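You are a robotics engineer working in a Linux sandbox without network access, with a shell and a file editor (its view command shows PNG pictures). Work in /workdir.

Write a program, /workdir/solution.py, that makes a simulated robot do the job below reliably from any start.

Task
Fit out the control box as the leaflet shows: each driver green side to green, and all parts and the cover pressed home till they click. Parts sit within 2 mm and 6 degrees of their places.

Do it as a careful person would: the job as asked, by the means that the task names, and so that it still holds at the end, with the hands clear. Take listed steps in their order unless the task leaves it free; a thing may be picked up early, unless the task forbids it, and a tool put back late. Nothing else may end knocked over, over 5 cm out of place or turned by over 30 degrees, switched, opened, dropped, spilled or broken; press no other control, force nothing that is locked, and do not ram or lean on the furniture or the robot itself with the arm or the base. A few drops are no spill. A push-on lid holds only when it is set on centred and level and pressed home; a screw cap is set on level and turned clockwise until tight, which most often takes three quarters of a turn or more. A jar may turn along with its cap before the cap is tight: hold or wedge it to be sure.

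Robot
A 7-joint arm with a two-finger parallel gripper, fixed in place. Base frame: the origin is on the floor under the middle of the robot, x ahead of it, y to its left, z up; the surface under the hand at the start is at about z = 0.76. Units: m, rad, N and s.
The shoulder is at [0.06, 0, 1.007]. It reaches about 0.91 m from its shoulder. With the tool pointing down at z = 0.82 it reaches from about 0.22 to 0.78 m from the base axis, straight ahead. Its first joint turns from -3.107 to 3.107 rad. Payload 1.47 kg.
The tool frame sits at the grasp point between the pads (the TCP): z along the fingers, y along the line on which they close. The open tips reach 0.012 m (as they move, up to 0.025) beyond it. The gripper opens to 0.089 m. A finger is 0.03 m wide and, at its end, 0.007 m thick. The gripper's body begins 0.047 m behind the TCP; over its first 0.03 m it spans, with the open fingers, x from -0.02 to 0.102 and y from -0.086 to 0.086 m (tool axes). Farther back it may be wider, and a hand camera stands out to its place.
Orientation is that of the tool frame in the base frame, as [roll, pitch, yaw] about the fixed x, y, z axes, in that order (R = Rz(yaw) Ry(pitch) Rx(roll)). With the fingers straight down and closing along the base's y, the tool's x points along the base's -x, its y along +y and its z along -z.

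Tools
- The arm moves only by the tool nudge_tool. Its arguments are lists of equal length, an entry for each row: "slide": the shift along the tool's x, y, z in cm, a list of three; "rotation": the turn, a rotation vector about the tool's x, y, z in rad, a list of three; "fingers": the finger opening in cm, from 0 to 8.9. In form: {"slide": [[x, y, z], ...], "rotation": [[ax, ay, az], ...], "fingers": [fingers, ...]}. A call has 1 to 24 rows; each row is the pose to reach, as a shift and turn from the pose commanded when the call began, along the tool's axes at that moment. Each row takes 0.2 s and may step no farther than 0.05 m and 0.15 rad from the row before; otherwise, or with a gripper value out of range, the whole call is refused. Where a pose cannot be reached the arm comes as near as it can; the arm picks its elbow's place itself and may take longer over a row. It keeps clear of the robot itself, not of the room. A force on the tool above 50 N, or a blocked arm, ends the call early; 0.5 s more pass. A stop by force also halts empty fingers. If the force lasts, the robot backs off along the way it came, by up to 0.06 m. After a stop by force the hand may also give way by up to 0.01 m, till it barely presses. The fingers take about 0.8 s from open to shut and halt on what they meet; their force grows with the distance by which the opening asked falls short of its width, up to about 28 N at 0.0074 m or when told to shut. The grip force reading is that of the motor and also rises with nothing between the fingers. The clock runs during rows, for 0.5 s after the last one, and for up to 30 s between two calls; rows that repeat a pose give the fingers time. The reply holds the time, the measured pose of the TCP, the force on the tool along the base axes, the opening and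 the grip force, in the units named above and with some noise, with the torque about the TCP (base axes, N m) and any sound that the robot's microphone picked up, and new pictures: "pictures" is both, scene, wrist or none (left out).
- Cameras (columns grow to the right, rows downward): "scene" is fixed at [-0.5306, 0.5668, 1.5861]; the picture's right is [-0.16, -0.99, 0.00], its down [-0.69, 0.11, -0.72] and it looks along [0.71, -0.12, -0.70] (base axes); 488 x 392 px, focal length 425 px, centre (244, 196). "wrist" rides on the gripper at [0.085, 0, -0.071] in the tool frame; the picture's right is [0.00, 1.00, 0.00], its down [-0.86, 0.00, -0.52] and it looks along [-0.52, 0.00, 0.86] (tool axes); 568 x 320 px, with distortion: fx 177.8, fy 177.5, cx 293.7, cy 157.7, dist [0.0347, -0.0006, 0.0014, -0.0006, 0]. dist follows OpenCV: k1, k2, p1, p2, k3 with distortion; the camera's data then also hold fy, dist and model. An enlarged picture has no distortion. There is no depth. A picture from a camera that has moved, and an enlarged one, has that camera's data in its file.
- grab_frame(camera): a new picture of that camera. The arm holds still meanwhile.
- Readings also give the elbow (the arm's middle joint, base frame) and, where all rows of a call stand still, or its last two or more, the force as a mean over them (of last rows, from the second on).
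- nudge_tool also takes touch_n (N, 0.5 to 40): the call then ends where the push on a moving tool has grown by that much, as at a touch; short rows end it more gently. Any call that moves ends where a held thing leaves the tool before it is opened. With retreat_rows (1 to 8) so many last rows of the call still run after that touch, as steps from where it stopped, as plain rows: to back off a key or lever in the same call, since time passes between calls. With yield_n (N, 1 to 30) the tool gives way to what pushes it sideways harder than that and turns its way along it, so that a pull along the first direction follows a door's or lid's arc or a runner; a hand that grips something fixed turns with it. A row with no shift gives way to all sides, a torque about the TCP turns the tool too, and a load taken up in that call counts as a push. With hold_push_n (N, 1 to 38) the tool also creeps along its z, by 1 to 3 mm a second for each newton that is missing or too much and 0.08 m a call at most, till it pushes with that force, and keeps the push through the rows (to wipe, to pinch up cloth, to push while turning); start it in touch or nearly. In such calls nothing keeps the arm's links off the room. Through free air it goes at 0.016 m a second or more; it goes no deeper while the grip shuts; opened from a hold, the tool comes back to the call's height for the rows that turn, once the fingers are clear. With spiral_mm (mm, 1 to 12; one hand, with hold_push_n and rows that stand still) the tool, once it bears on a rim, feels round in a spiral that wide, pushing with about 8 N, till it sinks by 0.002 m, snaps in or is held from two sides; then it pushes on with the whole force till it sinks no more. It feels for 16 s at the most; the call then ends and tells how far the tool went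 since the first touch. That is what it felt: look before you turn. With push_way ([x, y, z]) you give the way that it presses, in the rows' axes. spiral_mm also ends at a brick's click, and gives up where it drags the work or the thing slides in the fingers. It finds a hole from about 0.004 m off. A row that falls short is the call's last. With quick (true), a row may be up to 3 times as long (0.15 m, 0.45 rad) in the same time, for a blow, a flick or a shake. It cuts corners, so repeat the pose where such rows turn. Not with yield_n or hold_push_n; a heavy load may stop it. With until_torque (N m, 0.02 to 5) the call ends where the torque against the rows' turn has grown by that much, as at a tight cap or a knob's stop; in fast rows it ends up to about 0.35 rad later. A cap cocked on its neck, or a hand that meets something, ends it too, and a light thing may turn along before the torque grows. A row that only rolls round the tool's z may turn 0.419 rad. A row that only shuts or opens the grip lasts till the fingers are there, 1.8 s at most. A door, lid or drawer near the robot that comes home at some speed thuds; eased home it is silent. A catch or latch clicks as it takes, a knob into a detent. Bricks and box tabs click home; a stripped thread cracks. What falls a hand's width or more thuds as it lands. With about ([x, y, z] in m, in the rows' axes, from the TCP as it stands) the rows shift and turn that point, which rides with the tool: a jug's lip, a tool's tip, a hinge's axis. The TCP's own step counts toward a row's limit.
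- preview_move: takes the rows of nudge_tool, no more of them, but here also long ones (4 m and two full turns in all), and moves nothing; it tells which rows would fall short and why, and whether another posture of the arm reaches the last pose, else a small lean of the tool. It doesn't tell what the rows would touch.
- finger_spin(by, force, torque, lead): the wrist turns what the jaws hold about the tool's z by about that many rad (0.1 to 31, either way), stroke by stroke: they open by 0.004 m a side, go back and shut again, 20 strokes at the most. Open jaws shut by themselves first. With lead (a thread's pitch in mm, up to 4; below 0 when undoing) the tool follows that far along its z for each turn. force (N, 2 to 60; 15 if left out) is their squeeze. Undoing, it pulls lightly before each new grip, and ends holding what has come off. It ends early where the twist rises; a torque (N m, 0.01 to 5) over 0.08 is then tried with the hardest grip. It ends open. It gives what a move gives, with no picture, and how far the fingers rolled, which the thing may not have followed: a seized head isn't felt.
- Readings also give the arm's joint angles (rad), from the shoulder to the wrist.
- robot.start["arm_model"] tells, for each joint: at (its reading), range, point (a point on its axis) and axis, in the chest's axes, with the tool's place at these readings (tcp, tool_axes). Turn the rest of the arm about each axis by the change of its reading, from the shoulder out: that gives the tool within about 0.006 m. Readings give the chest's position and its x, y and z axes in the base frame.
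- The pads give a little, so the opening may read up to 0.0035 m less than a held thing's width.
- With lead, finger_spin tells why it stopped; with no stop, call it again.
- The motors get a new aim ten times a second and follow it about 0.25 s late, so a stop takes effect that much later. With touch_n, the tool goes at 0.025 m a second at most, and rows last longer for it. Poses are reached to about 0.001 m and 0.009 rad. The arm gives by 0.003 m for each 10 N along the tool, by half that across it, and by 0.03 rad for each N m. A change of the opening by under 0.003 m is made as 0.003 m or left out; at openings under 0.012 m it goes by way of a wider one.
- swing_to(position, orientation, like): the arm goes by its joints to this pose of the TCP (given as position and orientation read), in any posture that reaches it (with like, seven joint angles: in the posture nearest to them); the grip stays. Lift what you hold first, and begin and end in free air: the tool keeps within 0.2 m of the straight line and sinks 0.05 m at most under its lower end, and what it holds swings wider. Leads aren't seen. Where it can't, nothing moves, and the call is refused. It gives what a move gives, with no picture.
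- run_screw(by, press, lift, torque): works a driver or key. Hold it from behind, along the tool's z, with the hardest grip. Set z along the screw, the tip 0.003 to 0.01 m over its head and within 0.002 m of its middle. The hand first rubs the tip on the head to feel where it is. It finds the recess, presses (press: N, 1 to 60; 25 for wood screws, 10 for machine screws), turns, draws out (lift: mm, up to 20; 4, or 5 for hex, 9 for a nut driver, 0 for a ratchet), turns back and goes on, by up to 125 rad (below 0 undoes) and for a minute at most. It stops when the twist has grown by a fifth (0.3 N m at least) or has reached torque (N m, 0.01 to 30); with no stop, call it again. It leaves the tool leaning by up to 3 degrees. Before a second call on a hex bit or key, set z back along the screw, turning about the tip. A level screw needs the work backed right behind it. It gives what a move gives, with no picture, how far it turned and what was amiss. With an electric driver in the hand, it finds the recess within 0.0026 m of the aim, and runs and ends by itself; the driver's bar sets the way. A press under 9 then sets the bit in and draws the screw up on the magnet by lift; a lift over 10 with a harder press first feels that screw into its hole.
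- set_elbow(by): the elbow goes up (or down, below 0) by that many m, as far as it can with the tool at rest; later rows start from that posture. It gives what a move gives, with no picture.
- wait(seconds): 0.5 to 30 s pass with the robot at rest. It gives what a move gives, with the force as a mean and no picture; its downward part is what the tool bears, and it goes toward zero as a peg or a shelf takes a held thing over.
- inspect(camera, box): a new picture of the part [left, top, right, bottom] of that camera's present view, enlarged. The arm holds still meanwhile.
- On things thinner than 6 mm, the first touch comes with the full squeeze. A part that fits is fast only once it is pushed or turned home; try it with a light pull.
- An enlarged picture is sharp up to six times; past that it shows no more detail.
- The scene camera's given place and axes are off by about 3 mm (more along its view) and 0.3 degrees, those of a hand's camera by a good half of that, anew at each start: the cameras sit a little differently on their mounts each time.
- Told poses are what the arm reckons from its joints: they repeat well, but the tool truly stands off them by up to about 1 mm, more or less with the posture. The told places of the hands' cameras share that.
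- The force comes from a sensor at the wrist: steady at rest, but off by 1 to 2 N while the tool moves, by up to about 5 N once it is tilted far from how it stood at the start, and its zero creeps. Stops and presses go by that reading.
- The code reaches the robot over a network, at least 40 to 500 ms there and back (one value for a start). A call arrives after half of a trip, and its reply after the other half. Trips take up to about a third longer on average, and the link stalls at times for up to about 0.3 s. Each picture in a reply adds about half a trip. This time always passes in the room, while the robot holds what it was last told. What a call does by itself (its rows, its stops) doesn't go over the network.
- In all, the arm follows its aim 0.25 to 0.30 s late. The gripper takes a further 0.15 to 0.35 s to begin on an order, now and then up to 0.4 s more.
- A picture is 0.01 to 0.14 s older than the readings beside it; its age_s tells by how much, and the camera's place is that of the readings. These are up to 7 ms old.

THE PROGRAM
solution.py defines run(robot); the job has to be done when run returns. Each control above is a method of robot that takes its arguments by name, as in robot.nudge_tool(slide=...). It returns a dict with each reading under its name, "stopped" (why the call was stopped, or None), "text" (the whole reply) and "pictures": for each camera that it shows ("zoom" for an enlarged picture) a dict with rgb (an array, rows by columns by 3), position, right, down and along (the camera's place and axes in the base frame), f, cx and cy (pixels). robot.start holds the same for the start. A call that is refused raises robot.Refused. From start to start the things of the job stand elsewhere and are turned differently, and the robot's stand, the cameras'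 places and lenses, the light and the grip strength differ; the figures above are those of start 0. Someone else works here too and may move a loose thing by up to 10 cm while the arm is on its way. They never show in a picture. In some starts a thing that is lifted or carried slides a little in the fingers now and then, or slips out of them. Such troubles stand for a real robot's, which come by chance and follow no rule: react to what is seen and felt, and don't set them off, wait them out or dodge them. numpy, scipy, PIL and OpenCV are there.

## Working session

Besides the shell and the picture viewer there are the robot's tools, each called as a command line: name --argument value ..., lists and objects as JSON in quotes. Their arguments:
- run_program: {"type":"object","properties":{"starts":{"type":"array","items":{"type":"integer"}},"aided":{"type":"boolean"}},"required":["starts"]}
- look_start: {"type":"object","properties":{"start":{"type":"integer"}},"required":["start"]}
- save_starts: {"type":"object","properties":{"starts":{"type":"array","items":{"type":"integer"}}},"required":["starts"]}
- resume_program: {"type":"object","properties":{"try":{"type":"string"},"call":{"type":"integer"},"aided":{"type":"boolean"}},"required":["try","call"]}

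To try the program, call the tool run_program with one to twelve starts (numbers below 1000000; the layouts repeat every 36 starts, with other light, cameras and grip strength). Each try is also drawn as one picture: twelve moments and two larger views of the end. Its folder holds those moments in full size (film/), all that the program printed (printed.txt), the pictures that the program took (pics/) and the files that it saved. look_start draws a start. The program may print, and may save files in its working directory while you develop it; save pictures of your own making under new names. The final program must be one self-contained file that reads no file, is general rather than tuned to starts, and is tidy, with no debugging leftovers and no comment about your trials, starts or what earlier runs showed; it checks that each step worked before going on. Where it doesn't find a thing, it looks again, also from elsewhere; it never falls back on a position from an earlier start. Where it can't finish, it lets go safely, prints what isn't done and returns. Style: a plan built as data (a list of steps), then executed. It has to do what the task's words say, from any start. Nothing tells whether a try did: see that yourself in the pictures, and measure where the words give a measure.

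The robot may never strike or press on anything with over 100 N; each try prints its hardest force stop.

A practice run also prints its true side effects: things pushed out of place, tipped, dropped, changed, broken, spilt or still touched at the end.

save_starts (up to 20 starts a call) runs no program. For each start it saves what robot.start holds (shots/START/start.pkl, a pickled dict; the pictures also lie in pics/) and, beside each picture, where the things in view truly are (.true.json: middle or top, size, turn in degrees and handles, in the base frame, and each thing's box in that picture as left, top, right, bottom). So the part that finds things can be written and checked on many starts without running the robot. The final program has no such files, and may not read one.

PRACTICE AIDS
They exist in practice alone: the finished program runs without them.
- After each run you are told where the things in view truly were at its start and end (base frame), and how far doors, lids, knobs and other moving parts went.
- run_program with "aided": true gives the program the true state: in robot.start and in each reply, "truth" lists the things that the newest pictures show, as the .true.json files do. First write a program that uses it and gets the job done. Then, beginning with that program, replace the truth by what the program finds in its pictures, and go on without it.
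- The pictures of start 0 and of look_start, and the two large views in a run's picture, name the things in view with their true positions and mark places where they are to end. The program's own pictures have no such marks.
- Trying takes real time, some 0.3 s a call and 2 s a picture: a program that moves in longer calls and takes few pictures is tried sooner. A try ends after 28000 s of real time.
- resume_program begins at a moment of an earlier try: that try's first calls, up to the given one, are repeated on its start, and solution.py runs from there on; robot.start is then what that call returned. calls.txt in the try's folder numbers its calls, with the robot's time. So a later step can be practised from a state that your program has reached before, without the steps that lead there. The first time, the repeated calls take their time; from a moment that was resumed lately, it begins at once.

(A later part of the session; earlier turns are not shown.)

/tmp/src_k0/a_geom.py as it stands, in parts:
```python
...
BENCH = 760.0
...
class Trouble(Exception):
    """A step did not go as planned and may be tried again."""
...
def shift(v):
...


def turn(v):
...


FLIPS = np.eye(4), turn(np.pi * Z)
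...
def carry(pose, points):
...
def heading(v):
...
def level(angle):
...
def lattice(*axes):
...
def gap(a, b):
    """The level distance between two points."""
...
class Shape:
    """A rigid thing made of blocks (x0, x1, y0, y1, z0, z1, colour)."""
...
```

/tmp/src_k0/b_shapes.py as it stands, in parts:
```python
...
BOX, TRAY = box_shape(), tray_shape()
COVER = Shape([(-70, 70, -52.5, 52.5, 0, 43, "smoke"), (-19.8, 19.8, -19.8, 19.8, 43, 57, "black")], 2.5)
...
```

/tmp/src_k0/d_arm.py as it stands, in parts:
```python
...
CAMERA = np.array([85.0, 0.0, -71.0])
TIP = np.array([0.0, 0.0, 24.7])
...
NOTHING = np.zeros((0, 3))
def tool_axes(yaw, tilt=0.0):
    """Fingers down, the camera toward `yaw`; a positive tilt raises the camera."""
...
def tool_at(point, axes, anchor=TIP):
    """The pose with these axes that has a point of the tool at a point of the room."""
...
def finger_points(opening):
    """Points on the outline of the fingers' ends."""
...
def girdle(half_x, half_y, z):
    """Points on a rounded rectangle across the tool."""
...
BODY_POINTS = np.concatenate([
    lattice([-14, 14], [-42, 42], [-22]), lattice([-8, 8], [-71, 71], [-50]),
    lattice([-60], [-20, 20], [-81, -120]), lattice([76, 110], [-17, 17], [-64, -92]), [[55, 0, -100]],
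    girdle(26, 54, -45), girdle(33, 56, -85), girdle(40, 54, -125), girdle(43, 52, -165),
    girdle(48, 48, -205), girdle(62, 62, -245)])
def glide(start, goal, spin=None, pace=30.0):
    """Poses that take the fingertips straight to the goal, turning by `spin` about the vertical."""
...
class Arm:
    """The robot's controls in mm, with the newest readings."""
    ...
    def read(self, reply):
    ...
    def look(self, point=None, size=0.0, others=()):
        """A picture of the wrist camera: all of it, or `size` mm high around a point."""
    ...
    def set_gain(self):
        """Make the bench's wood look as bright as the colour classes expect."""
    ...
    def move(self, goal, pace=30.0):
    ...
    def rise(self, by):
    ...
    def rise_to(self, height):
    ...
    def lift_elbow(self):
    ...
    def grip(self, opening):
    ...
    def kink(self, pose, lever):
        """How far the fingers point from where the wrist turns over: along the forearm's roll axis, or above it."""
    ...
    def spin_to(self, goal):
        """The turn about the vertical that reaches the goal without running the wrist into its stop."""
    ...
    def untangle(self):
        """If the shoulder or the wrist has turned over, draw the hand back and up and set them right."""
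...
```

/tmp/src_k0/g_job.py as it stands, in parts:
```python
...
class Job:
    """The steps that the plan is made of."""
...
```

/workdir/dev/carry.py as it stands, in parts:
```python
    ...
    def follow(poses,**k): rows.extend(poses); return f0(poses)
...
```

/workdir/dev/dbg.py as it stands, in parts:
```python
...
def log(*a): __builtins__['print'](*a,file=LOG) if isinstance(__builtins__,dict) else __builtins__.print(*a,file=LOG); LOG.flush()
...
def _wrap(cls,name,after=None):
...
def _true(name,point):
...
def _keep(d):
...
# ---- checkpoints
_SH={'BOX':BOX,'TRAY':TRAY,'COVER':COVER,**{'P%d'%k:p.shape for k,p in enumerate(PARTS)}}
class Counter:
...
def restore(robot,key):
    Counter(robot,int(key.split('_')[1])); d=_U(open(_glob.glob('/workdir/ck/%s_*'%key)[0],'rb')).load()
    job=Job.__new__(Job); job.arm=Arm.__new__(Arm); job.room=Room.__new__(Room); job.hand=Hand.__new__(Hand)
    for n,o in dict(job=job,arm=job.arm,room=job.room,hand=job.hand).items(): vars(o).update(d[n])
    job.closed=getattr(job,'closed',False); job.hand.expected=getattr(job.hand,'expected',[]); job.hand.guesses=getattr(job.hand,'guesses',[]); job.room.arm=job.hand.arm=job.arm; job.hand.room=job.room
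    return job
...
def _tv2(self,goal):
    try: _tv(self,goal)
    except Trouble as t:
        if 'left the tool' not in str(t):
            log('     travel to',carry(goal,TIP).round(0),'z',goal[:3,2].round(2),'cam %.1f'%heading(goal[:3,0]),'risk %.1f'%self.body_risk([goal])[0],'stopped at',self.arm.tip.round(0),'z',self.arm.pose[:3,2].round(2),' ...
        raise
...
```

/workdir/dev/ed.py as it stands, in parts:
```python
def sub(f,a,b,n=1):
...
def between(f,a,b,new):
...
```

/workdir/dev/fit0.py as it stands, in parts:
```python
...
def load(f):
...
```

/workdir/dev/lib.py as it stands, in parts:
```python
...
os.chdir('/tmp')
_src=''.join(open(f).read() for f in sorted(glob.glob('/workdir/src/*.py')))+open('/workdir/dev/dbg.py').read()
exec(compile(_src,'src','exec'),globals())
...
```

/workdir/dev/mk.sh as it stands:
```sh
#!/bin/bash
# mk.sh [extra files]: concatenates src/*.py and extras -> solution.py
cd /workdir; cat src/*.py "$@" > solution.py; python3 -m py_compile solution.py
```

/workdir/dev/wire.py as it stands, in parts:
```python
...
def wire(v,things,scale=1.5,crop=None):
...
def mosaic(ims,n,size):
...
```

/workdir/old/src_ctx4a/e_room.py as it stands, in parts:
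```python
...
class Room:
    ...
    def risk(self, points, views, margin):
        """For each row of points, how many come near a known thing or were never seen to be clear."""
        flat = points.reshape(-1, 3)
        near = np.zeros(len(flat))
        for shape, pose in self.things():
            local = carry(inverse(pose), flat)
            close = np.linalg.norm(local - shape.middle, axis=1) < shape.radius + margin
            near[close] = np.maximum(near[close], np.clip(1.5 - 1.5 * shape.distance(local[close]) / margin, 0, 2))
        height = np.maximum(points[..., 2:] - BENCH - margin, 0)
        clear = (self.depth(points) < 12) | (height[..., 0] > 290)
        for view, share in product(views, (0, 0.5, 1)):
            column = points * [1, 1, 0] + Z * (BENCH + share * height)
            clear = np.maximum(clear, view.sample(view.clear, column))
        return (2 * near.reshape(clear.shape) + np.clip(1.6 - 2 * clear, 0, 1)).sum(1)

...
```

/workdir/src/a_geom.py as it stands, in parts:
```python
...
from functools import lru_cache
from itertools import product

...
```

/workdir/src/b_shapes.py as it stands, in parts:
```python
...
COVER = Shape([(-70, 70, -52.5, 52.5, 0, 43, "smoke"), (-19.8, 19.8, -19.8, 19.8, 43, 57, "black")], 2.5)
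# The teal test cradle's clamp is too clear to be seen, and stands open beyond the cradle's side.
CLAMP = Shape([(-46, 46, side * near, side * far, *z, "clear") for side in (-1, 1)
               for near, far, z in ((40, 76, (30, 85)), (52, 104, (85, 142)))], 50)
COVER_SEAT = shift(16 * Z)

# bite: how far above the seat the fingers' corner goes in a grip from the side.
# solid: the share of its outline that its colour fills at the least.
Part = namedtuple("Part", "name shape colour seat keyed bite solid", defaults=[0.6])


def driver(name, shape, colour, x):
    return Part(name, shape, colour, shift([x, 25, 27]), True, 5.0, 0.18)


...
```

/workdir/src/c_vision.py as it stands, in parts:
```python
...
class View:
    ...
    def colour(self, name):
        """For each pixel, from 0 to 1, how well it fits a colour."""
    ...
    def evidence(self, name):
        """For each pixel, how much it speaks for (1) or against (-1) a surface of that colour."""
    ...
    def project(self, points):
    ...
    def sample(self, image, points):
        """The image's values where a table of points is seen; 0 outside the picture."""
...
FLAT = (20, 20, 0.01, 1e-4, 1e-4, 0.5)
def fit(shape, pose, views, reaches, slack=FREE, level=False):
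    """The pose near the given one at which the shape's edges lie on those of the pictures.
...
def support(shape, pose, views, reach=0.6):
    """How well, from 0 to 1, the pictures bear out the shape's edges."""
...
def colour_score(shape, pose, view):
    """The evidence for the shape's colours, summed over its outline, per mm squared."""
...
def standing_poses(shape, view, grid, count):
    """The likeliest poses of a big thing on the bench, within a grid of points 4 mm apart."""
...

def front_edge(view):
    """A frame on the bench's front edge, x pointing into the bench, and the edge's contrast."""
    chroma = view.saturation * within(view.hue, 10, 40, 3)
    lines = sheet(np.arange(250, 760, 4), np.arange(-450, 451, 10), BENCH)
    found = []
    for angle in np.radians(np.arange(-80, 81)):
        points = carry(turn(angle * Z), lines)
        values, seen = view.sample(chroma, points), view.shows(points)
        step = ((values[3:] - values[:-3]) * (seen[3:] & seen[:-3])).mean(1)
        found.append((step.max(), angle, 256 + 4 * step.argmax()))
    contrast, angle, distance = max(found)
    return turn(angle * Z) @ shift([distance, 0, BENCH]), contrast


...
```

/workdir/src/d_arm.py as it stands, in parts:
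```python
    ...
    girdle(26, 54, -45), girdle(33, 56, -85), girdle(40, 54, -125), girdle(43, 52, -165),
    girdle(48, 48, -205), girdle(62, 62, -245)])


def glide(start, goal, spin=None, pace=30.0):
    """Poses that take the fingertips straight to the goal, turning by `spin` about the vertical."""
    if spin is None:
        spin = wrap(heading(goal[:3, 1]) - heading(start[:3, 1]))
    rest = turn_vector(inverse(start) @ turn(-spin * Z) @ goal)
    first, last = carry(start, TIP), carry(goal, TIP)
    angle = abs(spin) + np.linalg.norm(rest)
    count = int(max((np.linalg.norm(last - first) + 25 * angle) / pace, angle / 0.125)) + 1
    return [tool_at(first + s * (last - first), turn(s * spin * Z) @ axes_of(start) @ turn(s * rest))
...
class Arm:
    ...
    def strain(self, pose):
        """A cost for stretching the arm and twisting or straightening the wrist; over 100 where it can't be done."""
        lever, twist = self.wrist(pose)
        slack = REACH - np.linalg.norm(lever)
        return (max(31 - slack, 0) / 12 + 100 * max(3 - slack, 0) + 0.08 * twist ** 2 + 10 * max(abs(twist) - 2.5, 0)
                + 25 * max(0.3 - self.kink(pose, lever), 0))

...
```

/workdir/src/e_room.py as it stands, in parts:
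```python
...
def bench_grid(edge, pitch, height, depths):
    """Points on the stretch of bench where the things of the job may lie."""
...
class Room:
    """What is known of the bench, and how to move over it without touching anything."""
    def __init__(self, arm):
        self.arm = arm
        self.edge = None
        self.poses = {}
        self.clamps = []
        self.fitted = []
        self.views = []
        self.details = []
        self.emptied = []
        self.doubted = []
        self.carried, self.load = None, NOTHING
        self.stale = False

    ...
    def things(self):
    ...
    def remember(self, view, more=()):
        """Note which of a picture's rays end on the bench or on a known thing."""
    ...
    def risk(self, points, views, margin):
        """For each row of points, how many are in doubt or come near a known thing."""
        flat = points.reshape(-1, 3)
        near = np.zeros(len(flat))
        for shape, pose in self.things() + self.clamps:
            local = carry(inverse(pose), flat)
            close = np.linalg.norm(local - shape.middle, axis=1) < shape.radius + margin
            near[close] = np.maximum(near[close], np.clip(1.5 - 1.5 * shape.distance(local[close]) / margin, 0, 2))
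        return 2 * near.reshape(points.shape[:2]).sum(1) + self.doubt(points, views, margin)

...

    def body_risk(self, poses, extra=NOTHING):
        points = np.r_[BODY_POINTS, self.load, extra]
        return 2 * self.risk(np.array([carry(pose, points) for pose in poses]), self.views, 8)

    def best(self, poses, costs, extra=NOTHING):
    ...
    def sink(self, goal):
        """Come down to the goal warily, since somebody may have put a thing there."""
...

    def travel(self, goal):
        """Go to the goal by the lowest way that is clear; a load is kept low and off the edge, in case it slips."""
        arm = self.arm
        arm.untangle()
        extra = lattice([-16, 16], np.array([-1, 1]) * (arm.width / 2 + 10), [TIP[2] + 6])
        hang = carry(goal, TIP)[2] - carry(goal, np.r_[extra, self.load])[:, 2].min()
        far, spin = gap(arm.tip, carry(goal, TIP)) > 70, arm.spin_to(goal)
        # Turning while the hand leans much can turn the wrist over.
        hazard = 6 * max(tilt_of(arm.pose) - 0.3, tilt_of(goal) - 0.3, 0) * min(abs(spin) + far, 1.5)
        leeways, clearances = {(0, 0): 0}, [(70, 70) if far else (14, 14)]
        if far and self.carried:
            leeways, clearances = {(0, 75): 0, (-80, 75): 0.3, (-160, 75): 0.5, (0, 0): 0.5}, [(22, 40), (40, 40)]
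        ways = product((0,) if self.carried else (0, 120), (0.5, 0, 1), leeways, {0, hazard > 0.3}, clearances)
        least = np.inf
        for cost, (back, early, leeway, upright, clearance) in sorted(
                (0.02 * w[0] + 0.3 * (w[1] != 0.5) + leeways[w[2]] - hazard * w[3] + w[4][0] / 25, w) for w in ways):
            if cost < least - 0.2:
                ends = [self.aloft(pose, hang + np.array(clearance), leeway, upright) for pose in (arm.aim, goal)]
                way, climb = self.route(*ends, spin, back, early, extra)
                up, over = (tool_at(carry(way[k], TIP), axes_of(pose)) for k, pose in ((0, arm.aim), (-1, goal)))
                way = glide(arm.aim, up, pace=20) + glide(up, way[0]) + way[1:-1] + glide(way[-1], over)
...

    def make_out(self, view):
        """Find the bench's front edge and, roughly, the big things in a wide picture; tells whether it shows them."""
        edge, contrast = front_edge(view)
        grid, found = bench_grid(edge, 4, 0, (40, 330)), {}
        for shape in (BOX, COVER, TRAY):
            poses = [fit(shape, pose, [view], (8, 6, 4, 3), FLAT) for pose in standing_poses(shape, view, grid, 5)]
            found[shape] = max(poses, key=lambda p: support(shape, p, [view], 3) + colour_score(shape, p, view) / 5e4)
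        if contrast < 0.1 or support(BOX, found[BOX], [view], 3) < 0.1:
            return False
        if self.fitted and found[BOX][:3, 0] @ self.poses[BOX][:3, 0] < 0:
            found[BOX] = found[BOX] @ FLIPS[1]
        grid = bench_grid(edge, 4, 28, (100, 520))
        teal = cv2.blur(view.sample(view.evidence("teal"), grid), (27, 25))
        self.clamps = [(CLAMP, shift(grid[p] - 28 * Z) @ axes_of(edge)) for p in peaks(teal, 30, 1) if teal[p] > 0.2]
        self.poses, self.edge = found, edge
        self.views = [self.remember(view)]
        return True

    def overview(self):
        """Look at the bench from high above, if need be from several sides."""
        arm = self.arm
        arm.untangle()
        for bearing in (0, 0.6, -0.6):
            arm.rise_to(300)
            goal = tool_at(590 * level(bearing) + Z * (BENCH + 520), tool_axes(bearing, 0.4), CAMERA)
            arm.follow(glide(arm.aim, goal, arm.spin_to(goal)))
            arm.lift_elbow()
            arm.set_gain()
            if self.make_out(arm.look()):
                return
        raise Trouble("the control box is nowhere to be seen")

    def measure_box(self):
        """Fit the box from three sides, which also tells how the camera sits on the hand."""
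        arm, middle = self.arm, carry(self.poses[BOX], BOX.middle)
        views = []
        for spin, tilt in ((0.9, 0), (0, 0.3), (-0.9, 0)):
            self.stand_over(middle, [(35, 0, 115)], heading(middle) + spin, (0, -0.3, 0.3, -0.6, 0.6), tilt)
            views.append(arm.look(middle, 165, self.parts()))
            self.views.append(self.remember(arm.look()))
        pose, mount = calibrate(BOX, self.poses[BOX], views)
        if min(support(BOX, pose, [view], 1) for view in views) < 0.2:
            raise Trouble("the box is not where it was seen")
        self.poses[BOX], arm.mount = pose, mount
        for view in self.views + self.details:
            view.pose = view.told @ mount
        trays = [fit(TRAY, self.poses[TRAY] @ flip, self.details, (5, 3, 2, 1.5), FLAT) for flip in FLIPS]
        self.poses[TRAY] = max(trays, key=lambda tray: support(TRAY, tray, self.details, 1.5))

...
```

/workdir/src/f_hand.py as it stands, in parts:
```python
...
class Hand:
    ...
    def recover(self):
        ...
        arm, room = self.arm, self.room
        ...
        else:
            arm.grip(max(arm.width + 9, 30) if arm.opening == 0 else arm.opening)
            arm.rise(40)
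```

View /tmp/m.png

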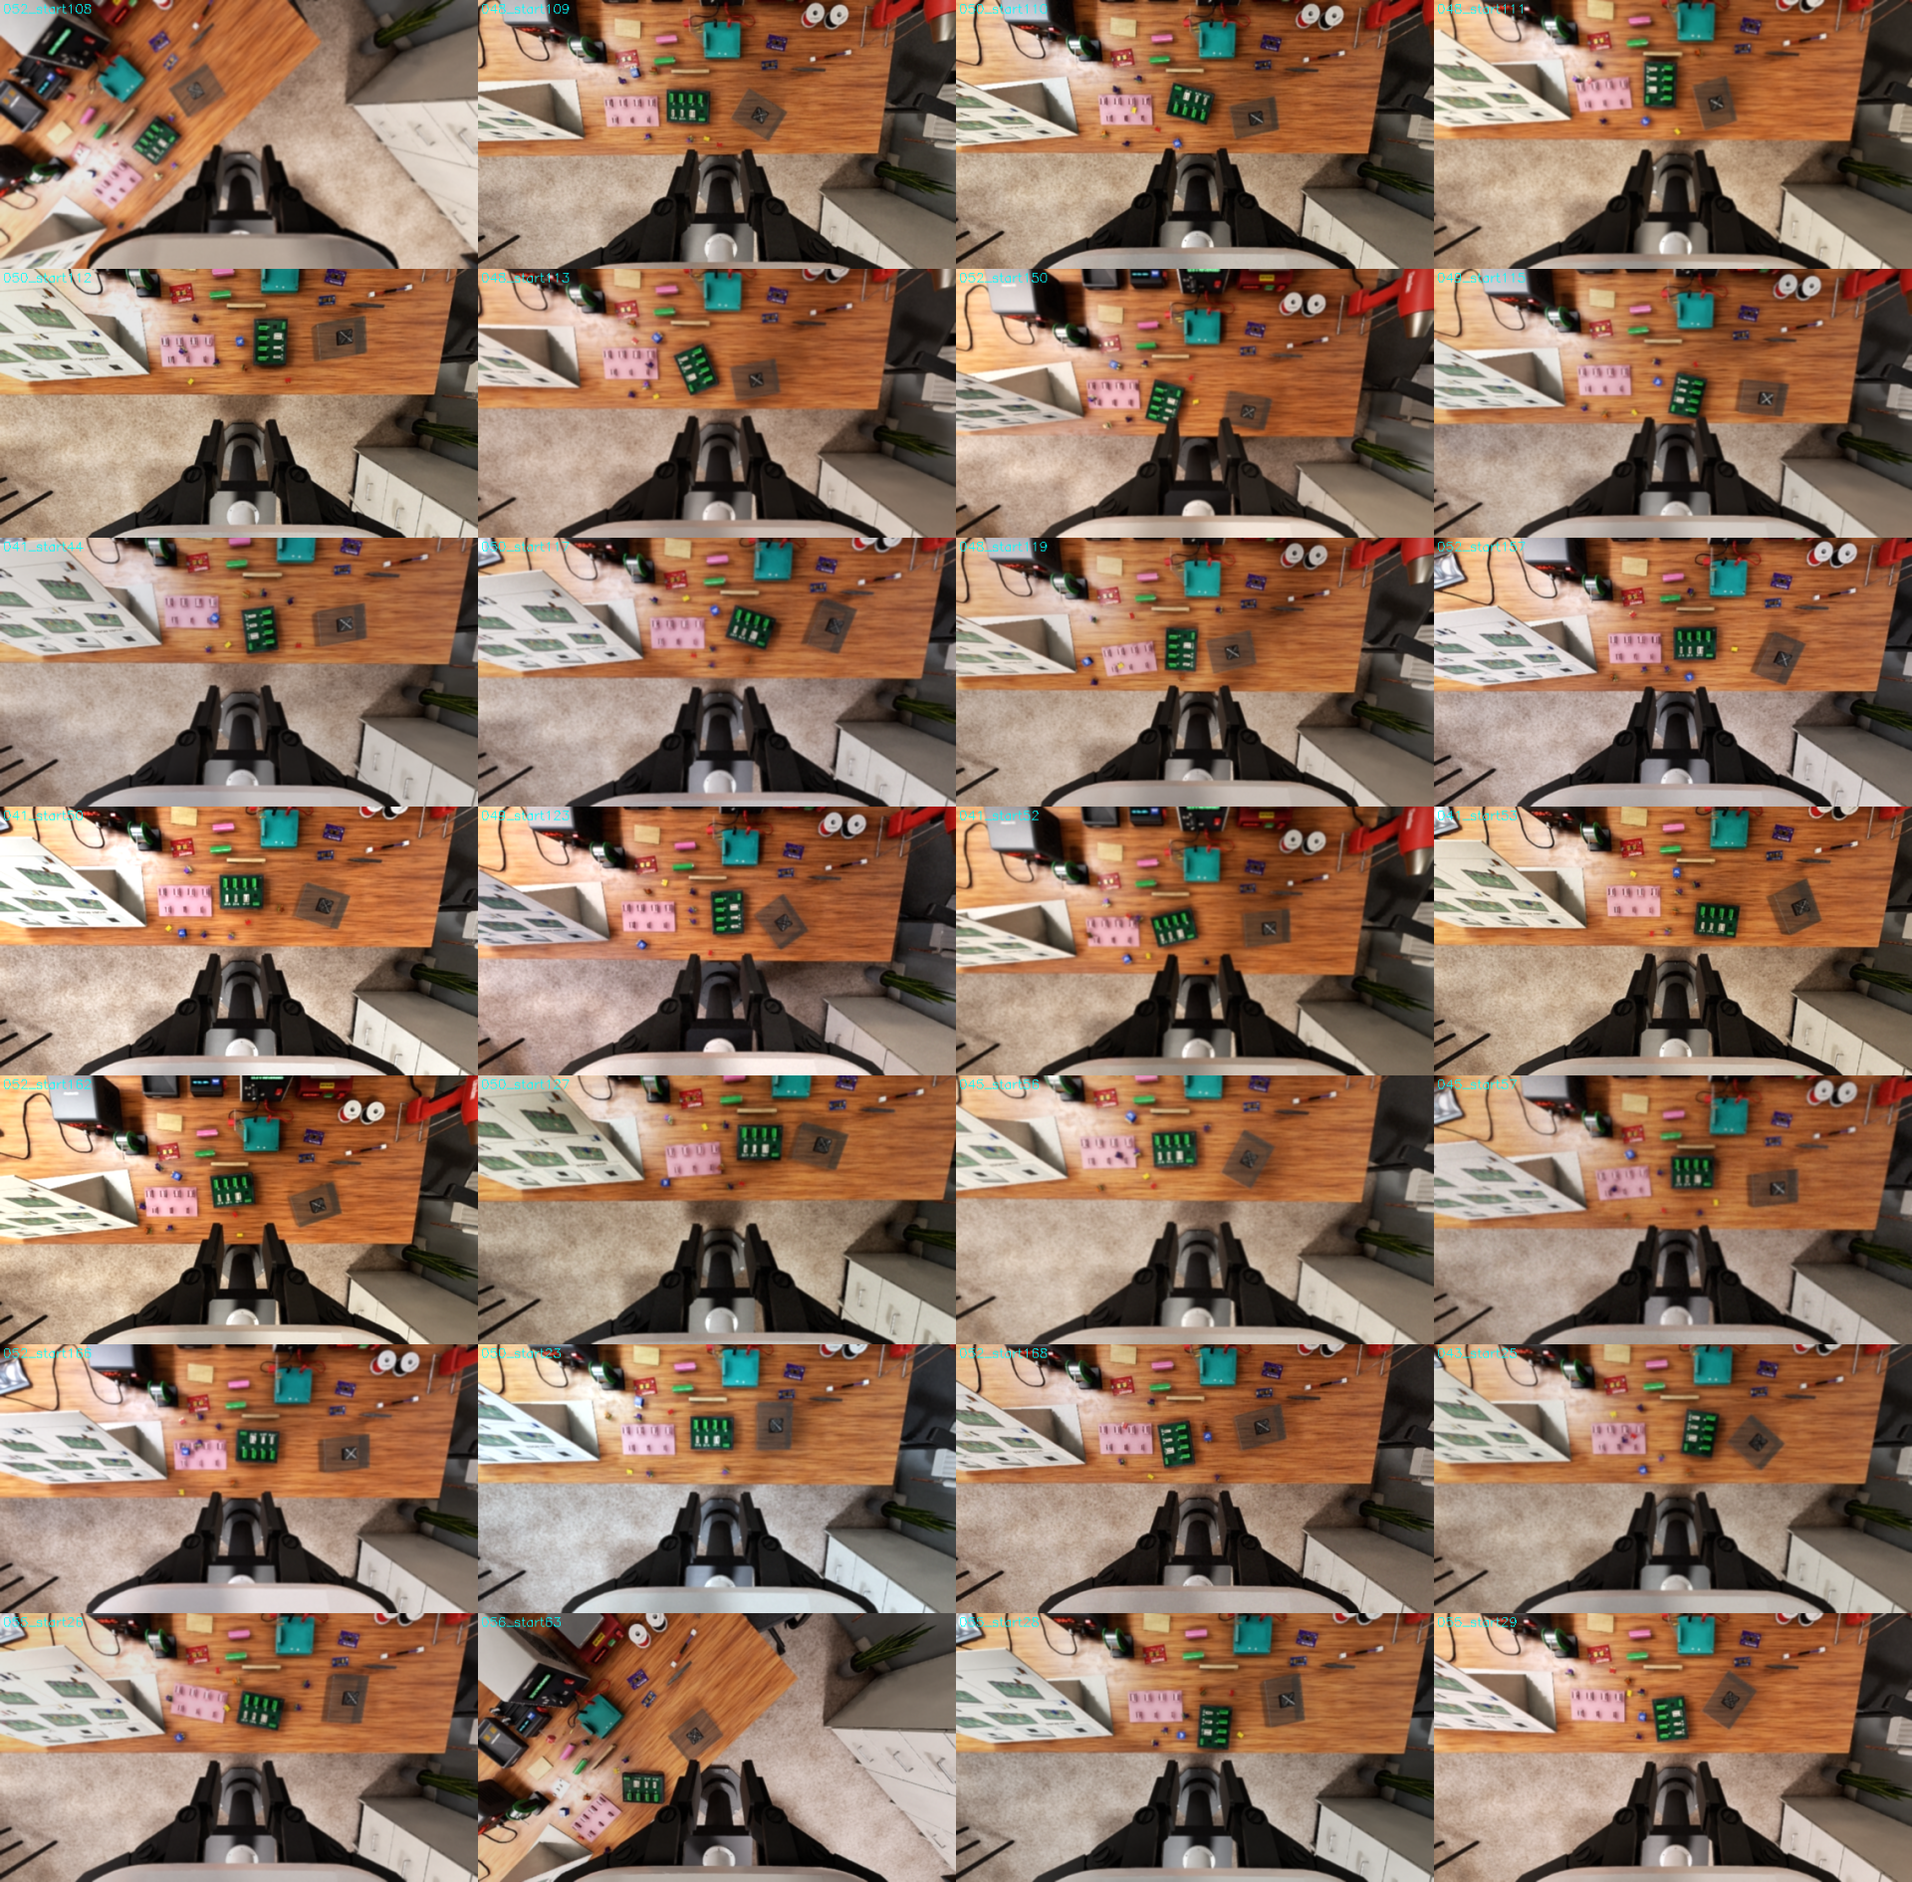

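```bash
cd /workdir && cat dev/ed.py && cat > /tmp/e1.py <<'E'
exec(open('/workdir/dev/ed.py').read())
sub('a_geom','from itertools import product','from itertools import combinations, product')
sub('b_shapes','''# The teal test cradle's clamp is too clear to be seen, and stands open beyond the cradle's side.
CLAMP = Shape([(-46, 46, side * near, side * far, *z, "clear") for side in (-1, 1)
               for near, far, z in ((40, 76, (30, 85)), (52, 104, (85, 142)))], 50)
COVER_SEAT = shift(16 * Z)
''','''COVER_SEAT = shift(16 * Z)

# Two other things lean over the bench: the leaflet, and the test cradle's clear clamp with its red knob.
LEAFLET = Shape([(-2, 2, -210, 210, 0, 302, "white")], 12)
LEAFLET_LEAN = 0.52
CRADLE = Shape([(-50, 50, -55, 55, 0, 12, "teal"), (-26, 16, 46, 53, 12, 38, "teal")], 2.5)
KNOB = lattice([-9, -1], [80, 90], [111, 121])
CLAMP = np.r_[lattice([-32, 22], [45, 53], [34]), lattice([-32, 22], [70, 77], [131]),
              lattice([-14, 4], [92, 97], [103, 128])]
''')
sub('c_vision','''def front_edge(view):''','''def leaflet_poses(view, grid):
    """For each of some turns, where within a grid of points the leaflet would cover the most white."""
    face, places = lattice([0], np.linspace(-205, 205, 21), np.linspace(5, 295, 10)), grid.reshape(-1, 3)
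    for yaw in heading(grid[1, 0] - grid[0, 0]) + np.arange(-3, 4) * 0.1:
        axes = turn(yaw * Z) @ turn(LEAFLET_LEAN * Y)
        yield shift(places[view.sample(view.evidence("white"), places[:, None] + carry(axes, face)).sum(1).argmax()]) @ axes


def front_edge(view):''')
sub('d_arm','''    girdle(48, 48, -205), girdle(62, 62, -245)])
''','''    girdle(48, 48, -205), girdle(62, 62, -245)])


def filled_in(points, span):
    """Points close together on all the short lines between some points."""
    lines = np.concatenate([np.linspace(a, b, 6) for a, b in combinations(points, 2) if np.linalg.norm(a - b) < span])
    return lines[np.unique(lines // 12, axis=0, return_index=True)[1]]


SKIN = filled_in(np.r_[BODY_POINTS, finger_points(26)], 58)
''')
sub('d_arm','''                + 25 * max(0.3 - self.kink(pose, lever), 0))''','''                + 25 * max(0.3 - self.kink(pose, lever), 0) + max(190 - np.linalg.norm(lever), 0) / 5)''')
sub('d_arm','A cost for stretching the arm and','A cost for stretching or folding the arm and')
sub('e_room','self.clamps = []','self.overhangs = {}')
sub('e_room','for shape, pose in self.things() + self.clamps:','for shape, pose in self.things():')
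sub('e_room','''    def body_risk(self, poses, extra=NOTHING):
        points = np.r_[BODY_POINTS, self.load, extra]
        return 2 * self.risk(np.array([carry(pose, points) for pose in poses]), self.views, 8)
''','''    def overhang_risk(self, poses):
        """A cost for each pose in which the hand, or what it holds, comes near something that leans over the bench."""
        points, risks = np.r_[SKIN, self.load].T, np.zeros(len(poses))
        for sides, (k, pose) in product(self.overhangs.values(), enumerate(poses)):
            local = sides @ pose
            clearance = (local[:, :3] @ points + local[:, 3:]).max(0).min()
            risks[k] += 16 * max(1 - clearance / 12, 0) ** 2
        return risks

    def body_risk(self, poses, extra=NOTHING):
        points = np.array([carry(pose, np.r_[BODY_POINTS, self.load, extra]) for pose in poses])
        return 2 * self.risk(points, self.views, 8) + self.overhang_risk(poses)

    def sidestep(self, pose):
        """The pose itself if nothing overhangs it, or else one beside it from which the hand can rise."""
        def way(step):
            return [shift(s) @ pose for s in (0.3 * step, 0.6 * step, *(step + Z * rise for rise in range(0, 200, 25)))]

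        risks = self.overhang_risk(way(0 * Z))
        if risks.max() < risks[0] + 0.5:
            return pose
        steps = [length * (level(a) + 0.4 * Z) for length in (15, 30, 50, 80) for a in np.arange(12) * np.pi / 6]
        return shift(min(steps, key=lambda step: gap(step, 0) / 40 + self.body_risk(way(step)).sum())) @ pose

    def come_out(self):
        """Bring the hand out from under whatever overhangs it."""
        beside = self.sidestep(self.arm.aim)
        if beside is not self.arm.aim:
            self.arm.move(beside, pace=15)
''')
sub('e_room','''    def travel(self, goal):
        """Go to the goal by the lowest way that is clear; a load is kept low and off the edge, in case it slips."""
        arm = self.arm
        arm.untangle()
''','''    def travel(self, goal):
        """Go to the goal, from the side if something overhangs it."""
        self.come_out()
        self.arm.untangle()
        beside = self.sidestep(goal)
        self.cross(beside)
        if beside is not goal:
            self.sink(goal)

    def cross(self, goal):
        """Go to the goal by the lowest way that is clear; a load is kept low and off the edge, in case it slips."""
        arm = self.arm
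''')
between('e_room','    def make_out(self, view):','    def measure_box(self):','''    def make_out(self, view):
        """Find the big things, roughly, in a wide picture; tells whether it shows them."""
        grid, found = bench_grid(self.edge, 4, 0, (40, 330)), {}
        for shape in (BOX, COVER, TRAY):
            poses = [fit(shape, pose, [view], (8, 6, 4, 3), FLAT) for pose in standing_poses(shape, view, grid, 5)]
            found[shape] = max(poses, key=lambda p: support(shape, p, [view], 3) + colour_score(shape, p, view) / 5e4)
        if support(BOX, found[BOX], [view], 3) < 0.1:
            return False
        if self.fitted and found[BOX][:3, 0] @ self.poses[BOX][:3, 0] < 0:
            found[BOX] = found[BOX] @ FLIPS[1]
        self.poses = found
        self.views = [self.remember(view)]
        return True

    def note_overhang(self, shape, corners):
        """Keep the hand off a solid with these corners, and far enough below it to lift a part."""
        self.overhangs[shape] = np.unique(ConvexHull(np.r_[corners, corners - 40 * Z]).equations.round(4), axis=0)

    def find_leaflet(self, view):
        poses = [fit(LEAFLET, pose, [view], (20, 14, 9, 6, 4), FLAT, level=True)
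                 for pose in leaflet_poses(view, bench_grid(self.edge, 12, 0, (0, 160)))]
        pose = max(poses, key=lambda p: support(LEAFLET, p, [view], 4))
        end = min(carry(pose, [[0, -170, 100], [0, 170, 100]]), key=lambda point: gap(point, view.eye))
        views = [view, self.arm.look(end, 300)]
        pose = fit(LEAFLET, pose, views, (8, 5, 3, 2), FLAT, level=True)
        if support(LEAFLET, pose, views, 3) > 0.1:
            self.note_overhang(LEAFLET, carry(pose, LEAFLET.corners))

    def find_clamp(self, view):
        pose = standing_poses(CRADLE, view, bench_grid(self.edge, 4, 0, (100, 560)), 1)[0]
        views = [self.arm.look(pose[:3, 3] + 40 * Z, 260)]
        poses = [fit(CRADLE, pose @ turn(quarter * np.pi / 2 * Z), views, (14, 10, 6, 4, 3, 2), FLAT)
                 for quarter in range(4)]
        pose = max(poses, key=lambda p: support(CRADLE, p, views, 2)
                   + 0.2 * views[0].sample(views[0].colour("red"), carry(p, KNOB)[None]).mean())
        if support(CRADLE, pose, views, 2) > 0.1:
            self.note_overhang(CRADLE, carry(pose, CLAMP))

    def look_down(self, bearing, tilt):
        """A picture from high above the bench, which also tells where its front edge is."""
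        arm = self.arm
        arm.rise_to(300)
        goal = tool_at(590 * level(bearing) + Z * (BENCH + 520), tool_axes(bearing, tilt), CAMERA)
        arm.follow(glide(arm.aim, goal, arm.spin_to(goal)))
        arm.lift_elbow()
        arm.set_gain()
        view = arm.look()
        edge, contrast = front_edge(view)
        if contrast > 0.1:
            self.edge = edge
        return view

    def overview(self):
        """Look squarely at the bench with its edge just past the fingers, if need be also from both sides."""
        self.arm.untangle()
        for aside in (0, 0.5, -0.5):
            if self.edge is None:
                self.look_down(aside, 0.4)
            if self.edge is not None:
                view = self.look_down(heading(self.edge[:3, 0]) + aside, 0.4 + (gap(self.edge[:3, 3], 0) - 470) / 600)
                if self.make_out(view):
                    self.find_leaflet(view)
                    self.find_clamp(view)
                    return
        raise Trouble("the control box is nowhere to be seen")

''')
sub('f_hand','''            arm.grip(max(arm.width + 9, 30) if arm.opening == 0 else arm.opening)
            arm.rise(40)''','''            arm.grip(max(arm.width + 9, 30) if arm.opening == 0 else arm.opening)
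            room.come_out()
            arm.rise(40)''')
E
python3 /tmp/e1.py && grep -n "clamps" src/*.py dev/dbg.py | cut -c1-80
```

```text
def sub(f,a,b,n=1):
    f='/workdir/src/'+f if '/' not in f else f
    s=open(f).read(); assert s.count(a)==n,(f,a,s.count(a))
    open(f,'w').write(s.replace(a,b))
def between(f,a,b,new):
    f='/workdir/src/'+f if '/' not in f else f
    s=open(f).read(); i=s.index(a); j=s.index(b,i+1) if b else len(s)
    open(f,'w').write(s[:i]+new+s[j:])Traceback (most recent call last):
  File "/tmp/e1.py", line 2, in <module>
    sub('a_geom','from itertools import product','from itertools import combinations, product')
    ~~~^^^^^^^^^^^^^^^^^^^^^^^^^^^^^^^^^^^^^^^^^^^^^^^^^^^^^^^^^^^^^^^^^^^^^^^^^^^^^^^^^^^^^^^^
  File "<string>", line 3, in sub
FileNotFoundError: [Errno 2] No such file or directory: '/workdir/src/a_geom'
```

```bash
cd /workdir && sed -i "s#f='/workdir/src/'+f if '/' not in f else f#f='/workdir/src/'+f.replace('.py','')+'.py' if '/' not in f else f#" dev/ed.py && python3 /tmp/e1.py && python3 - <<'E'
exec(open('/workdir/dev/ed.py').read())
sub('/workdir/dev/dbg.py',",'clamp',[p[:3,3].round(0) for _,p in self.clamps])",",'over %.1f'%self.overhang_risk([self.arm.pose])[0])")
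sub('/workdir/dev/dbg.py',"    job.closed=getattr","    job.room.overhangs=getattr(job.room,'overhangs',{}); job.closed=getattr")
sub('/workdir/dev/dbg.py',"_SH={'BOX':BOX,","_SH={'LEAFLET':LEAFLET,'CRADLE':CRADLE,'BOX':BOX,")
open('/workdir/dev/dbg.py','a').write('''
_no=Room.note_overhang
def _note(self,shape,corners):
    _no(self,shape,corners); t=_true('control box leaflet' if shape is LEAFLET else 'test cradle clamp',corners.mean(0))
    log('  overhang',corners.mean(0).round(0),t and (t['centre'],t.get('yaw')))
Room.note_overhang=_note
def _ss(s,r,pose):
    if r is not pose: log('     SIDESTEP',carry(pose,TIP).round(0),(r-pose)[:3,3].round(0))
_wrap(Room,'sidestep',_ss)
''')
E
cat > dev/r.py <<'E'
def run(robot):
    job=Job(Counter(robot)); job.arm.grip(32)
    V=[]; lk=Arm.look
    def look(self,*a,**k):
        v=lk(self,*a,**k); V.append(v); return v
    Arm.look=look
    try: job.room.overview()
    except Exception: log(traceback.format_exc())
    log('edge',job.room.edge[:3,3].round(0),[p[:3,3].round(0) for p in job.room.poses.values()],'cpu',time.process_time(),job.arm.joints,len(SKIN))
    log([(t['name'],t['centre']) for t in TRUTH['t'] if t['name'] in('test cradle','control box','fan cover','antistatic holder')])
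    _keep(dict(kind='views',views=V[-3:],edge=job.room.edge,poses=job.room.poses,over=job.room.overhangs))
E
bash dev/mk.sh dev/dbg.py dev/r.py
```

```text
(no output)
```

run_program --starts '[27,0,19,6,13,8]' --aided true

```text
start 27: the program ran to its end; ended at 25 s after 13 calls; force stops 0; side effects: none; picture: runs/059_start27/film.png
truly, at the start (base frame, m): control box middle [0.368, 0.263, 0.774], turned 87.0 degrees; motor driver middle [0.122, 0.416, 0.767], turned 19.0 degrees; motor driver middle [0.525, 0.448, 0.767], turned 103.0 degrees; motor driver middle [0.469, 0.318, 0.767], turned -155.0 degrees; extruder driver middle [0.333, 0.467, 0.767], turned -110.0 degrees; ten-amp fuse middle [0.17, 0.509, 0.764], turned 154.0 degrees; twenty-amp fuse middle [0.427, 0.356, 0.762], turned -85.0 degrees; bed relay middle [0.274, 0.554, 0.768], turned 174.0 degrees; fan cover middle [0.552, 0.075, 0.789], turned -52.0 degrees; antistatic holder middle [0.249, 0.447, 0.766], turned -45.0 degrees; driver board middle [0.364, 0.562, 0.764], turned -37.0 degrees; lithium cell middle [0.445, 0.472, 0.769], turned -40.0 degrees; solder reel middle [0.298, 0.638, 0.796], turned -45.0 degrees; flux brush middle [0.477, 0.393, 0.769], turned -45.0 degrees; test cradle clamp middle [0.56, 0.43, 0.847], turned to 105.0 degrees (shut 0.0, open 105.0); soldering station power switch middle [0.293, 0.712, 0.819], turned to -12.0 degrees (shut -12.0, open 12.0)
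truly, at the end (base frame, m): control box middle [0.368, 0.263, 0.774], turned 87.0 degrees; motor driver middle [0.122, 0.416, 0.767], turned 19.0 degrees; motor driver middle [0.525, 0.448, 0.767], turned 103.0 degrees; motor driver middle [0.469, 0.318, 0.767], turned -155.0 degrees; extruder driver middle [0.333, 0.467, 0.767], turned -110.0 degrees; ten-amp fuse middle [0.17, 0.509, 0.764], turned 154.0 degrees; twenty-amp fuse middle [0.427, 0.356, 0.762], turned -85.0 degrees; bed relay middle [0.274, 0.554, 0.768], turned 174.0 degrees; fan cover middle [0.552, 0.075, 0.789], turned -52.0 degrees; test cradle clamp middle [0.56, 0.43, 0.847], turned to 105.0 degrees (shut 0.0, open 105.0); flux brush middle [0.477, 0.393, 0.769], turned -45.0 degrees
truly, parts that move: test cradle clamp turns from 0 (shut) to 105 (open) degrees: 105 at the start, 105 to 105 on the way, 105 at the end; soldering station power switch turns from -12 (shut) to 12 (open) degrees: -12 at the start, -12 to -12 on the way, -12 at the end

start 0: the program ran to its end; ended at 19 s after 13 calls; force stops 0; side effects: none; picture: runs/059_start0/film.png
truly, at the start (base frame, m): control box middle [0.481, 0.289, 0.774], turned -41.0 degrees; motor driver middle [0.391, 0.234, 0.767], turned 50.0 degrees; motor driver middle [0.159, 0.446, 0.767], turned 176.0 degrees; motor driver middle [0.563, 0.233, 0.767], turned 171.0 degrees; extruder driver middle [0.354, 0.297, 0.767], turned 59.0 degrees; ten-amp fuse middle [0.47, 0.438, 0.762], turned 22.0 degrees; bed relay middle [0.362, 0.533, 0.768], turned 76.0 degrees; fan cover middle [0.644, 0.138, 0.789], turned 122.0 degrees; flux brush middle [0.548, 0.393, 0.769], turned -45.0 degrees; sensor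 board middle [0.739, 0.23, 0.764], turned -40.0 degrees; test cradle clamp middle [0.631, 0.43, 0.847], turned to 105.0 degrees (shut 0.0, open 105.0); tweezers middle [0.817, 0.131, 0.763], turned 43.0 degrees; test cradle middle [0.682, 0.386, 0.776], turned -45.0 degrees
truly, at the end (base frame, m): control box middle [0.481, 0.289, 0.774], turned -41.0 degrees; motor driver middle [0.391, 0.234, 0.767], turned 50.0 degrees; motor driver middle [0.159, 0.446, 0.767], turned 176.0 degrees; motor driver middle [0.563, 0.233, 0.767], turned 171.0 degrees; extruder driver middle [0.354, 0.297, 0.767], turned 59.0 degrees; ten-amp fuse middle [0.47, 0.438, 0.762], turned 22.0 degrees; twenty-amp fuse middle [0.338, 0.575, 0.762], turned -23.0 degrees; bed relay middle [0.362, 0.533, 0.768], turned 76.0 degrees; fan cover middle [0.644, 0.138, 0.789], turned 122.0 degrees; test cradle clamp middle [0.631, 0.43, 0.847], turned to 105.0 degrees (shut 0.0, open 105.0); antistatic holder middle [0.319, 0.447, 0.766], turned -45.0 degrees
truly, parts that move: test cradle clamp turns from 0 (shut) to 105 (open) degrees: 105 at the start, 105 to 105 on the way, 105 at the end

start 19: the program ran to its end; ended at 14 s after 12 calls; force stops 0; side effects: none; picture: runs/059_start19/film.png
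truly, at the start (base frame, m): control box middle [0.723, -0.121, 0.774], turned -91.0 degrees; motor driver middle [0.778, -0.014, 0.767], turned -97.0 degrees; motor driver middle [0.589, -0.029, 0.767], turned -77.0 degrees; motor driver middle [0.795, 0.163, 0.767], turned 71.0 degrees; extruder driver middle [0.648, 0.001, 0.772], turned 135.0 degrees; ten-amp fuse middle [0.6, -0.069, 0.762], turned -9.0 degrees; twenty-amp fuse middle [0.775, 0.048, 0.762], turned -64.0 degrees; bed relay middle [0.601, 0.184, 0.768], turned 91.0 degrees; fan cover middle [0.705, -0.293, 0.789], turned -105.0 degrees
truly, at the end (base frame, m): control box middle [0.723, -0.121, 0.774], turned -91.0 degrees; motor driver middle [0.778, -0.014, 0.767], turned -97.0 degrees; motor driver middle [0.589, -0.029, 0.767], turned -77.0 degrees; motor driver middle [0.795, 0.163, 0.767], turned 71.0 degrees; extruder driver middle [0.648, 0.001, 0.772], turned 135.0 degrees; ten-amp fuse middle [0.6, -0.069, 0.762], turned -9.0 degrees; twenty-amp fuse middle [0.775, 0.048, 0.762], turned -64.0 degrees; bed relay middle [0.601, 0.184, 0.768], turned 91.0 degrees; fan cover middle [0.705, -0.293, 0.789], turned -105.0 degrees; antistatic holder middle [0.674, 0.089, 0.766], turned -86.0 degrees

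start 6: the program ran to its end; ended at 16 s after 13 calls; force stops 0; side effects: none; picture: runs/059_start6/film.png
truly, at the start (base frame, m): control box middle [0.512, 0.115, 0.774], turned -16.0 degrees; motor driver middle [0.528, 0.36, 0.772], turned 165.0 degrees; motor driver middle [0.456, 0.243, 0.767], turned -71.0 degrees; motor driver middle [0.643, 0.179, 0.767], turned -8.0 degrees; extruder driver middle [0.431, 0.319, 0.767], turned 112.0 degrees; ten-amp fuse middle [0.599, 0.029, 0.762], turned 56.0 degrees; twenty-amp fuse middle [0.514, 0.01, 0.762], turned -169.0 degrees; bed relay middle [0.638, 0.275, 0.768], turned -115.0 degrees; fan cover middle [0.492, -0.154, 0.789], turned 80.0 degrees; antistatic holder middle [0.542, 0.29, 0.766], turned -90.0 degrees; control box leaflet middle [0.53, 0.62, 0.893], turned -83.0 degrees; solder reel middle [0.712, 0.39, 0.796], turned -90.0 degrees
truly, at the end (base frame, m): control box middle [0.512, 0.115, 0.774], turned -16.0 degrees; motor driver middle [0.528, 0.36, 0.772], turned 165.0 degrees; motor driver middle [0.456, 0.243, 0.767], turned -71.0 degrees; motor driver middle [0.643, 0.179, 0.767], turned -8.0 degrees; extruder driver middle [0.431, 0.319, 0.767], turned 112.0 degrees; ten-amp fuse middle [0.599, 0.029, 0.762], turned 56.0 degrees; twenty-amp fuse middle [0.514, 0.01, 0.762], turned -169.0 degrees; bed relay middle [0.638, 0.275, 0.768], turned -115.0 degrees; fan cover middle [0.492, -0.154, 0.789], turned 80.0 degrees; test cradle clamp middle [0.75, 0.057, 0.847], turned to 105.0 degrees (shut 0.0, open 105.0); flux brush middle [0.665, 0.09, 0.769], turned -90.0 degrees
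truly, parts that move: test cradle clamp turns from 0 (shut) to 105 (open) degrees: 105 at the start, 105 to 105 on the way, 105 at the end

start 13: the program ran to its end; ended at 19 s after 12 calls; force stops 0; side effects: none; picture: runs/059_start13/film.png
truly, at the start (base frame, m): control box middle [0.607, -0.06, 0.774], turned -90.0 degrees; motor driver middle [0.767, -0.045, 0.767], turned 63.0 degrees; motor driver middle [0.52, 0.033, 0.767], turned 40.0 degrees; motor driver middle [0.519, 0.111, 0.767], turned 17.0 degrees; extruder driver middle [0.493, 0.218, 0.767], turned 78.0 degrees; ten-amp fuse middle [0.703, 0.144, 0.762], turned 38.0 degrees; twenty-amp fuse middle [0.586, -0.194, 0.762], turned 175.0 degrees; bed relay middle [0.494, -0.04, 0.768], turned 123.0 degrees; fan cover middle [0.558, -0.325, 0.789], turned -21.0 degrees
truly, at the end (base frame, m): control box middle [0.607, -0.06, 0.774], turned -90.0 degrees; motor driver middle [0.767, -0.045, 0.767], turned 63.0 degrees; motor driver middle [0.52, 0.033, 0.767], turned 40.0 degrees; motor driver middle [0.519, 0.111, 0.767], turned 17.0 degrees; extruder driver middle [0.493, 0.218, 0.767], turned 78.0 degrees; ten-amp fuse middle [0.703, 0.144, 0.762], turned 38.0 degrees; twenty-amp fuse middle [0.586, -0.194, 0.762], turned 175.0 degrees; bed relay middle [0.494, -0.04, 0.768], turned 123.0 degrees; fan cover middle [0.558, -0.325, 0.789], turned -21.0 degrees; test cradle clamp middle [0.8, -0.093, 0.847], turned to 105.0 degrees (shut 0.0, open 105.0); antistatic holder middle [0.592, 0.14, 0.766], turned -90.0 degrees
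truly, parts that move: test cradle clamp turns from 0 (shut) to 105 (open) degrees: 105 at the start, 105 to 105 on the way, 105 at the end

start 8: the program ran to its end; ended at 19 s after 13 calls; force stops 0; side effects: none; picture: runs/059_start8/film.png
truly, at the start (base frame, m): control box middle [0.649, -0.056, 0.774], turned -172.0 degrees; motor driver middle [0.744, -0.152, 0.767], turned -148.0 degrees; motor driver middle [0.766, -0.065, 0.767], turned -105.0 degrees; motor driver middle [0.59, 0.113, 0.767], turned -168.0 degrees; extruder driver middle [0.765, -0.011, 0.767], turned -26.0 degrees; ten-amp fuse middle [0.604, -0.187, 0.762], turned -2.0 degrees; twenty-amp fuse middle [0.606, 0.051, 0.762], turned 41.0 degrees; bed relay middle [0.689, 0.088, 0.773], turned -152.0 degrees; fan cover middle [0.662, -0.301, 0.789], turned -80.0 degrees
truly, at the end (base frame, m): control box middle [0.649, -0.056, 0.774], turned -172.0 degrees; motor driver middle [0.744, -0.152, 0.767], turned -148.0 degrees; motor driver middle [0.766, -0.065, 0.767], turned -105.0 degrees; motor driver middle [0.59, 0.113, 0.767], turned -168.0 degrees; extruder driver middle [0.765, -0.011, 0.767], turned -26.0 degrees; ten-amp fuse middle [0.604, -0.187, 0.762], turned -2.0 degrees; twenty-amp fuse middle [0.606, 0.051, 0.762], turned 41.0 degrees; bed relay middle [0.689, 0.088, 0.773], turned -152.0 degrees; fan cover middle [0.662, -0.301, 0.789], turned -80.0 degrees
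```

```bash
cd /workdir; for r in runs/059_*; do echo $r; cut -c1-260 $r/log.txt; done; cat > /tmp/t4.py <<'E'
exec(open('/workdir/dev/wire.py').read())
import scipy.spatial as sp
def hullwire(im,v,sides,scale):
    from scipy.optimize import linprog
    r=linprog([0,0,0,-1],A_ub=np.c_[sides[:,:3],np.ones(len(sides))],b_ub=-sides[:,3],bounds=[(None,None)]*4)
    P=sp.HalfspaceIntersection(sides,r.x[:3]).intersections; P=P[((P-v.eye)@v.pose[:3,2])>20]
    cv2.polylines(im,[cv2.convexHull(np.int32(np.clip(v.project(P)*scale,-5000,5000)))],True,(255,0,255),1,cv2.LINE_AA)
ims=[]
for r in sorted(glob.glob('/workdir/runs/%s_*'%sys.argv[1])):
    d=next(load(r.split('/')[-1]))
    for v in d['views']:
        im=wire(v,[(Shape([(0,1,-900,900,0,1,'a')],500),d['edge'])]+[(Shape([(s.lo[:,0].min(),s.hi[:,0].max(),s.lo[:,1].min(),s.hi[:,1].max(),0,5,'a')],500),p) for s,p in d['poses'].items()],1)
        for s in d['over'].values(): hullwire(im,v,s,1)
        ims.append(im)
mosaic(ims,3,(568,319))
E
python3 /tmp/t4.py 059
```

```text
runs/059_start0
  overhang [ 35. 703. 891.] None
  overhang [625. 439. 859.] ([0.631, 0.43, 0.847], None)
edge [277. 277. 760.] [array([482., 289., 760.]), array([645., 138., 760.]), array([317., 448., 760.])] cpu 1.692988116 [ 0.82 -0.14  0.05  1.64 -0.01  1.37  0.1 ] 847
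[('control box', [0.481, 0.289, 0.774]), ('fan cover', [0.644, 0.138, 0.789]), ('antistatic holder', [0.319, 0.447, 0.766])]
runs/059_start13
  overhang [565. 498. 891.] None
  overhang [800. -79. 859.] ([0.8, -0.093, 0.847], None)
edge [444.   0. 760.] [array([607., -58., 760.]), array([ 556., -320.,  760.]), array([593., 144., 760.])] cpu 1.75899713 [ 0.07 -0.26 -0.06  1.8  -0.02  1.24  0.02] 847
[('control box', [0.607, -0.06, 0.774]), ('fan cover', [0.558, -0.325, 0.789]), ('antistatic holder', [0.592, 0.14, 0.766])]
runs/059_start19
  overhang [674. 470. 891.] None
  overhang [ 904. -136.  859.] None
edge [540.   0. 760.] [array([ 726., -124.,  760.]), array([ 706., -296.,  760.]), array([676.,  87., 760.])] cpu 1.69326506 [ 0.55 -0.37 -0.44  1.97 -0.24  1.    0.17] 847
[('control box', [0.723, -0.121, 0.774]), ('fan cover', [0.705, -0.293, 0.789]), ('antistatic holder', [0.674, 0.089, 0.766])]
runs/059_start27
  overhang [-19. 671. 891.] None
  overhang [555. 439. 859.] ([0.56, 0.43, 0.847], None)
edge [243. 243. 760.] [array([367., 266., 760.]), array([554.,  75., 760.]), array([247., 451., 760.])] cpu 1.721822015 [ 0.56 -0.07  0.11  1.48 -0.    1.6   0.07] 847
[('control box', [0.368, 0.263, 0.774]), ('fan cover', [0.552, 0.075, 0.789])]
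runs/059_start6
  overhang [508. 626. 891.] None
  overhang [751.  68. 859.] ([0.75, 0.057, 0.847], None)
edge [392.   0. 760.] [array([514., 115., 760.]), array([ 494., -153.,  760.]), array([542., 293., 760.])] cpu 1.697915662 [ 0.2  -0.21 -0.17  1.71 -0.04  1.36  0.04] 847
[('control box', [0.512, 0.115, 0.774]), ('fan cover', [0.492, -0.154, 0.789])]
runs/059_start8
  overhang [656. 491. 891.] None
  overhang [898. -80. 859.] None
edge [540.   0. 760.] [array([646., -55., 760.]), array([ 660., -299.,  760.]), array([706., 168., 760.])] cpu 1.60574467 [-0.55 -0.37  0.44  1.96  0.24  1.   -0.17] 847
[('control box', [0.649, -0.056, 0.774]), ('fan cover', [0.662, -0.301, 0.789])]
```

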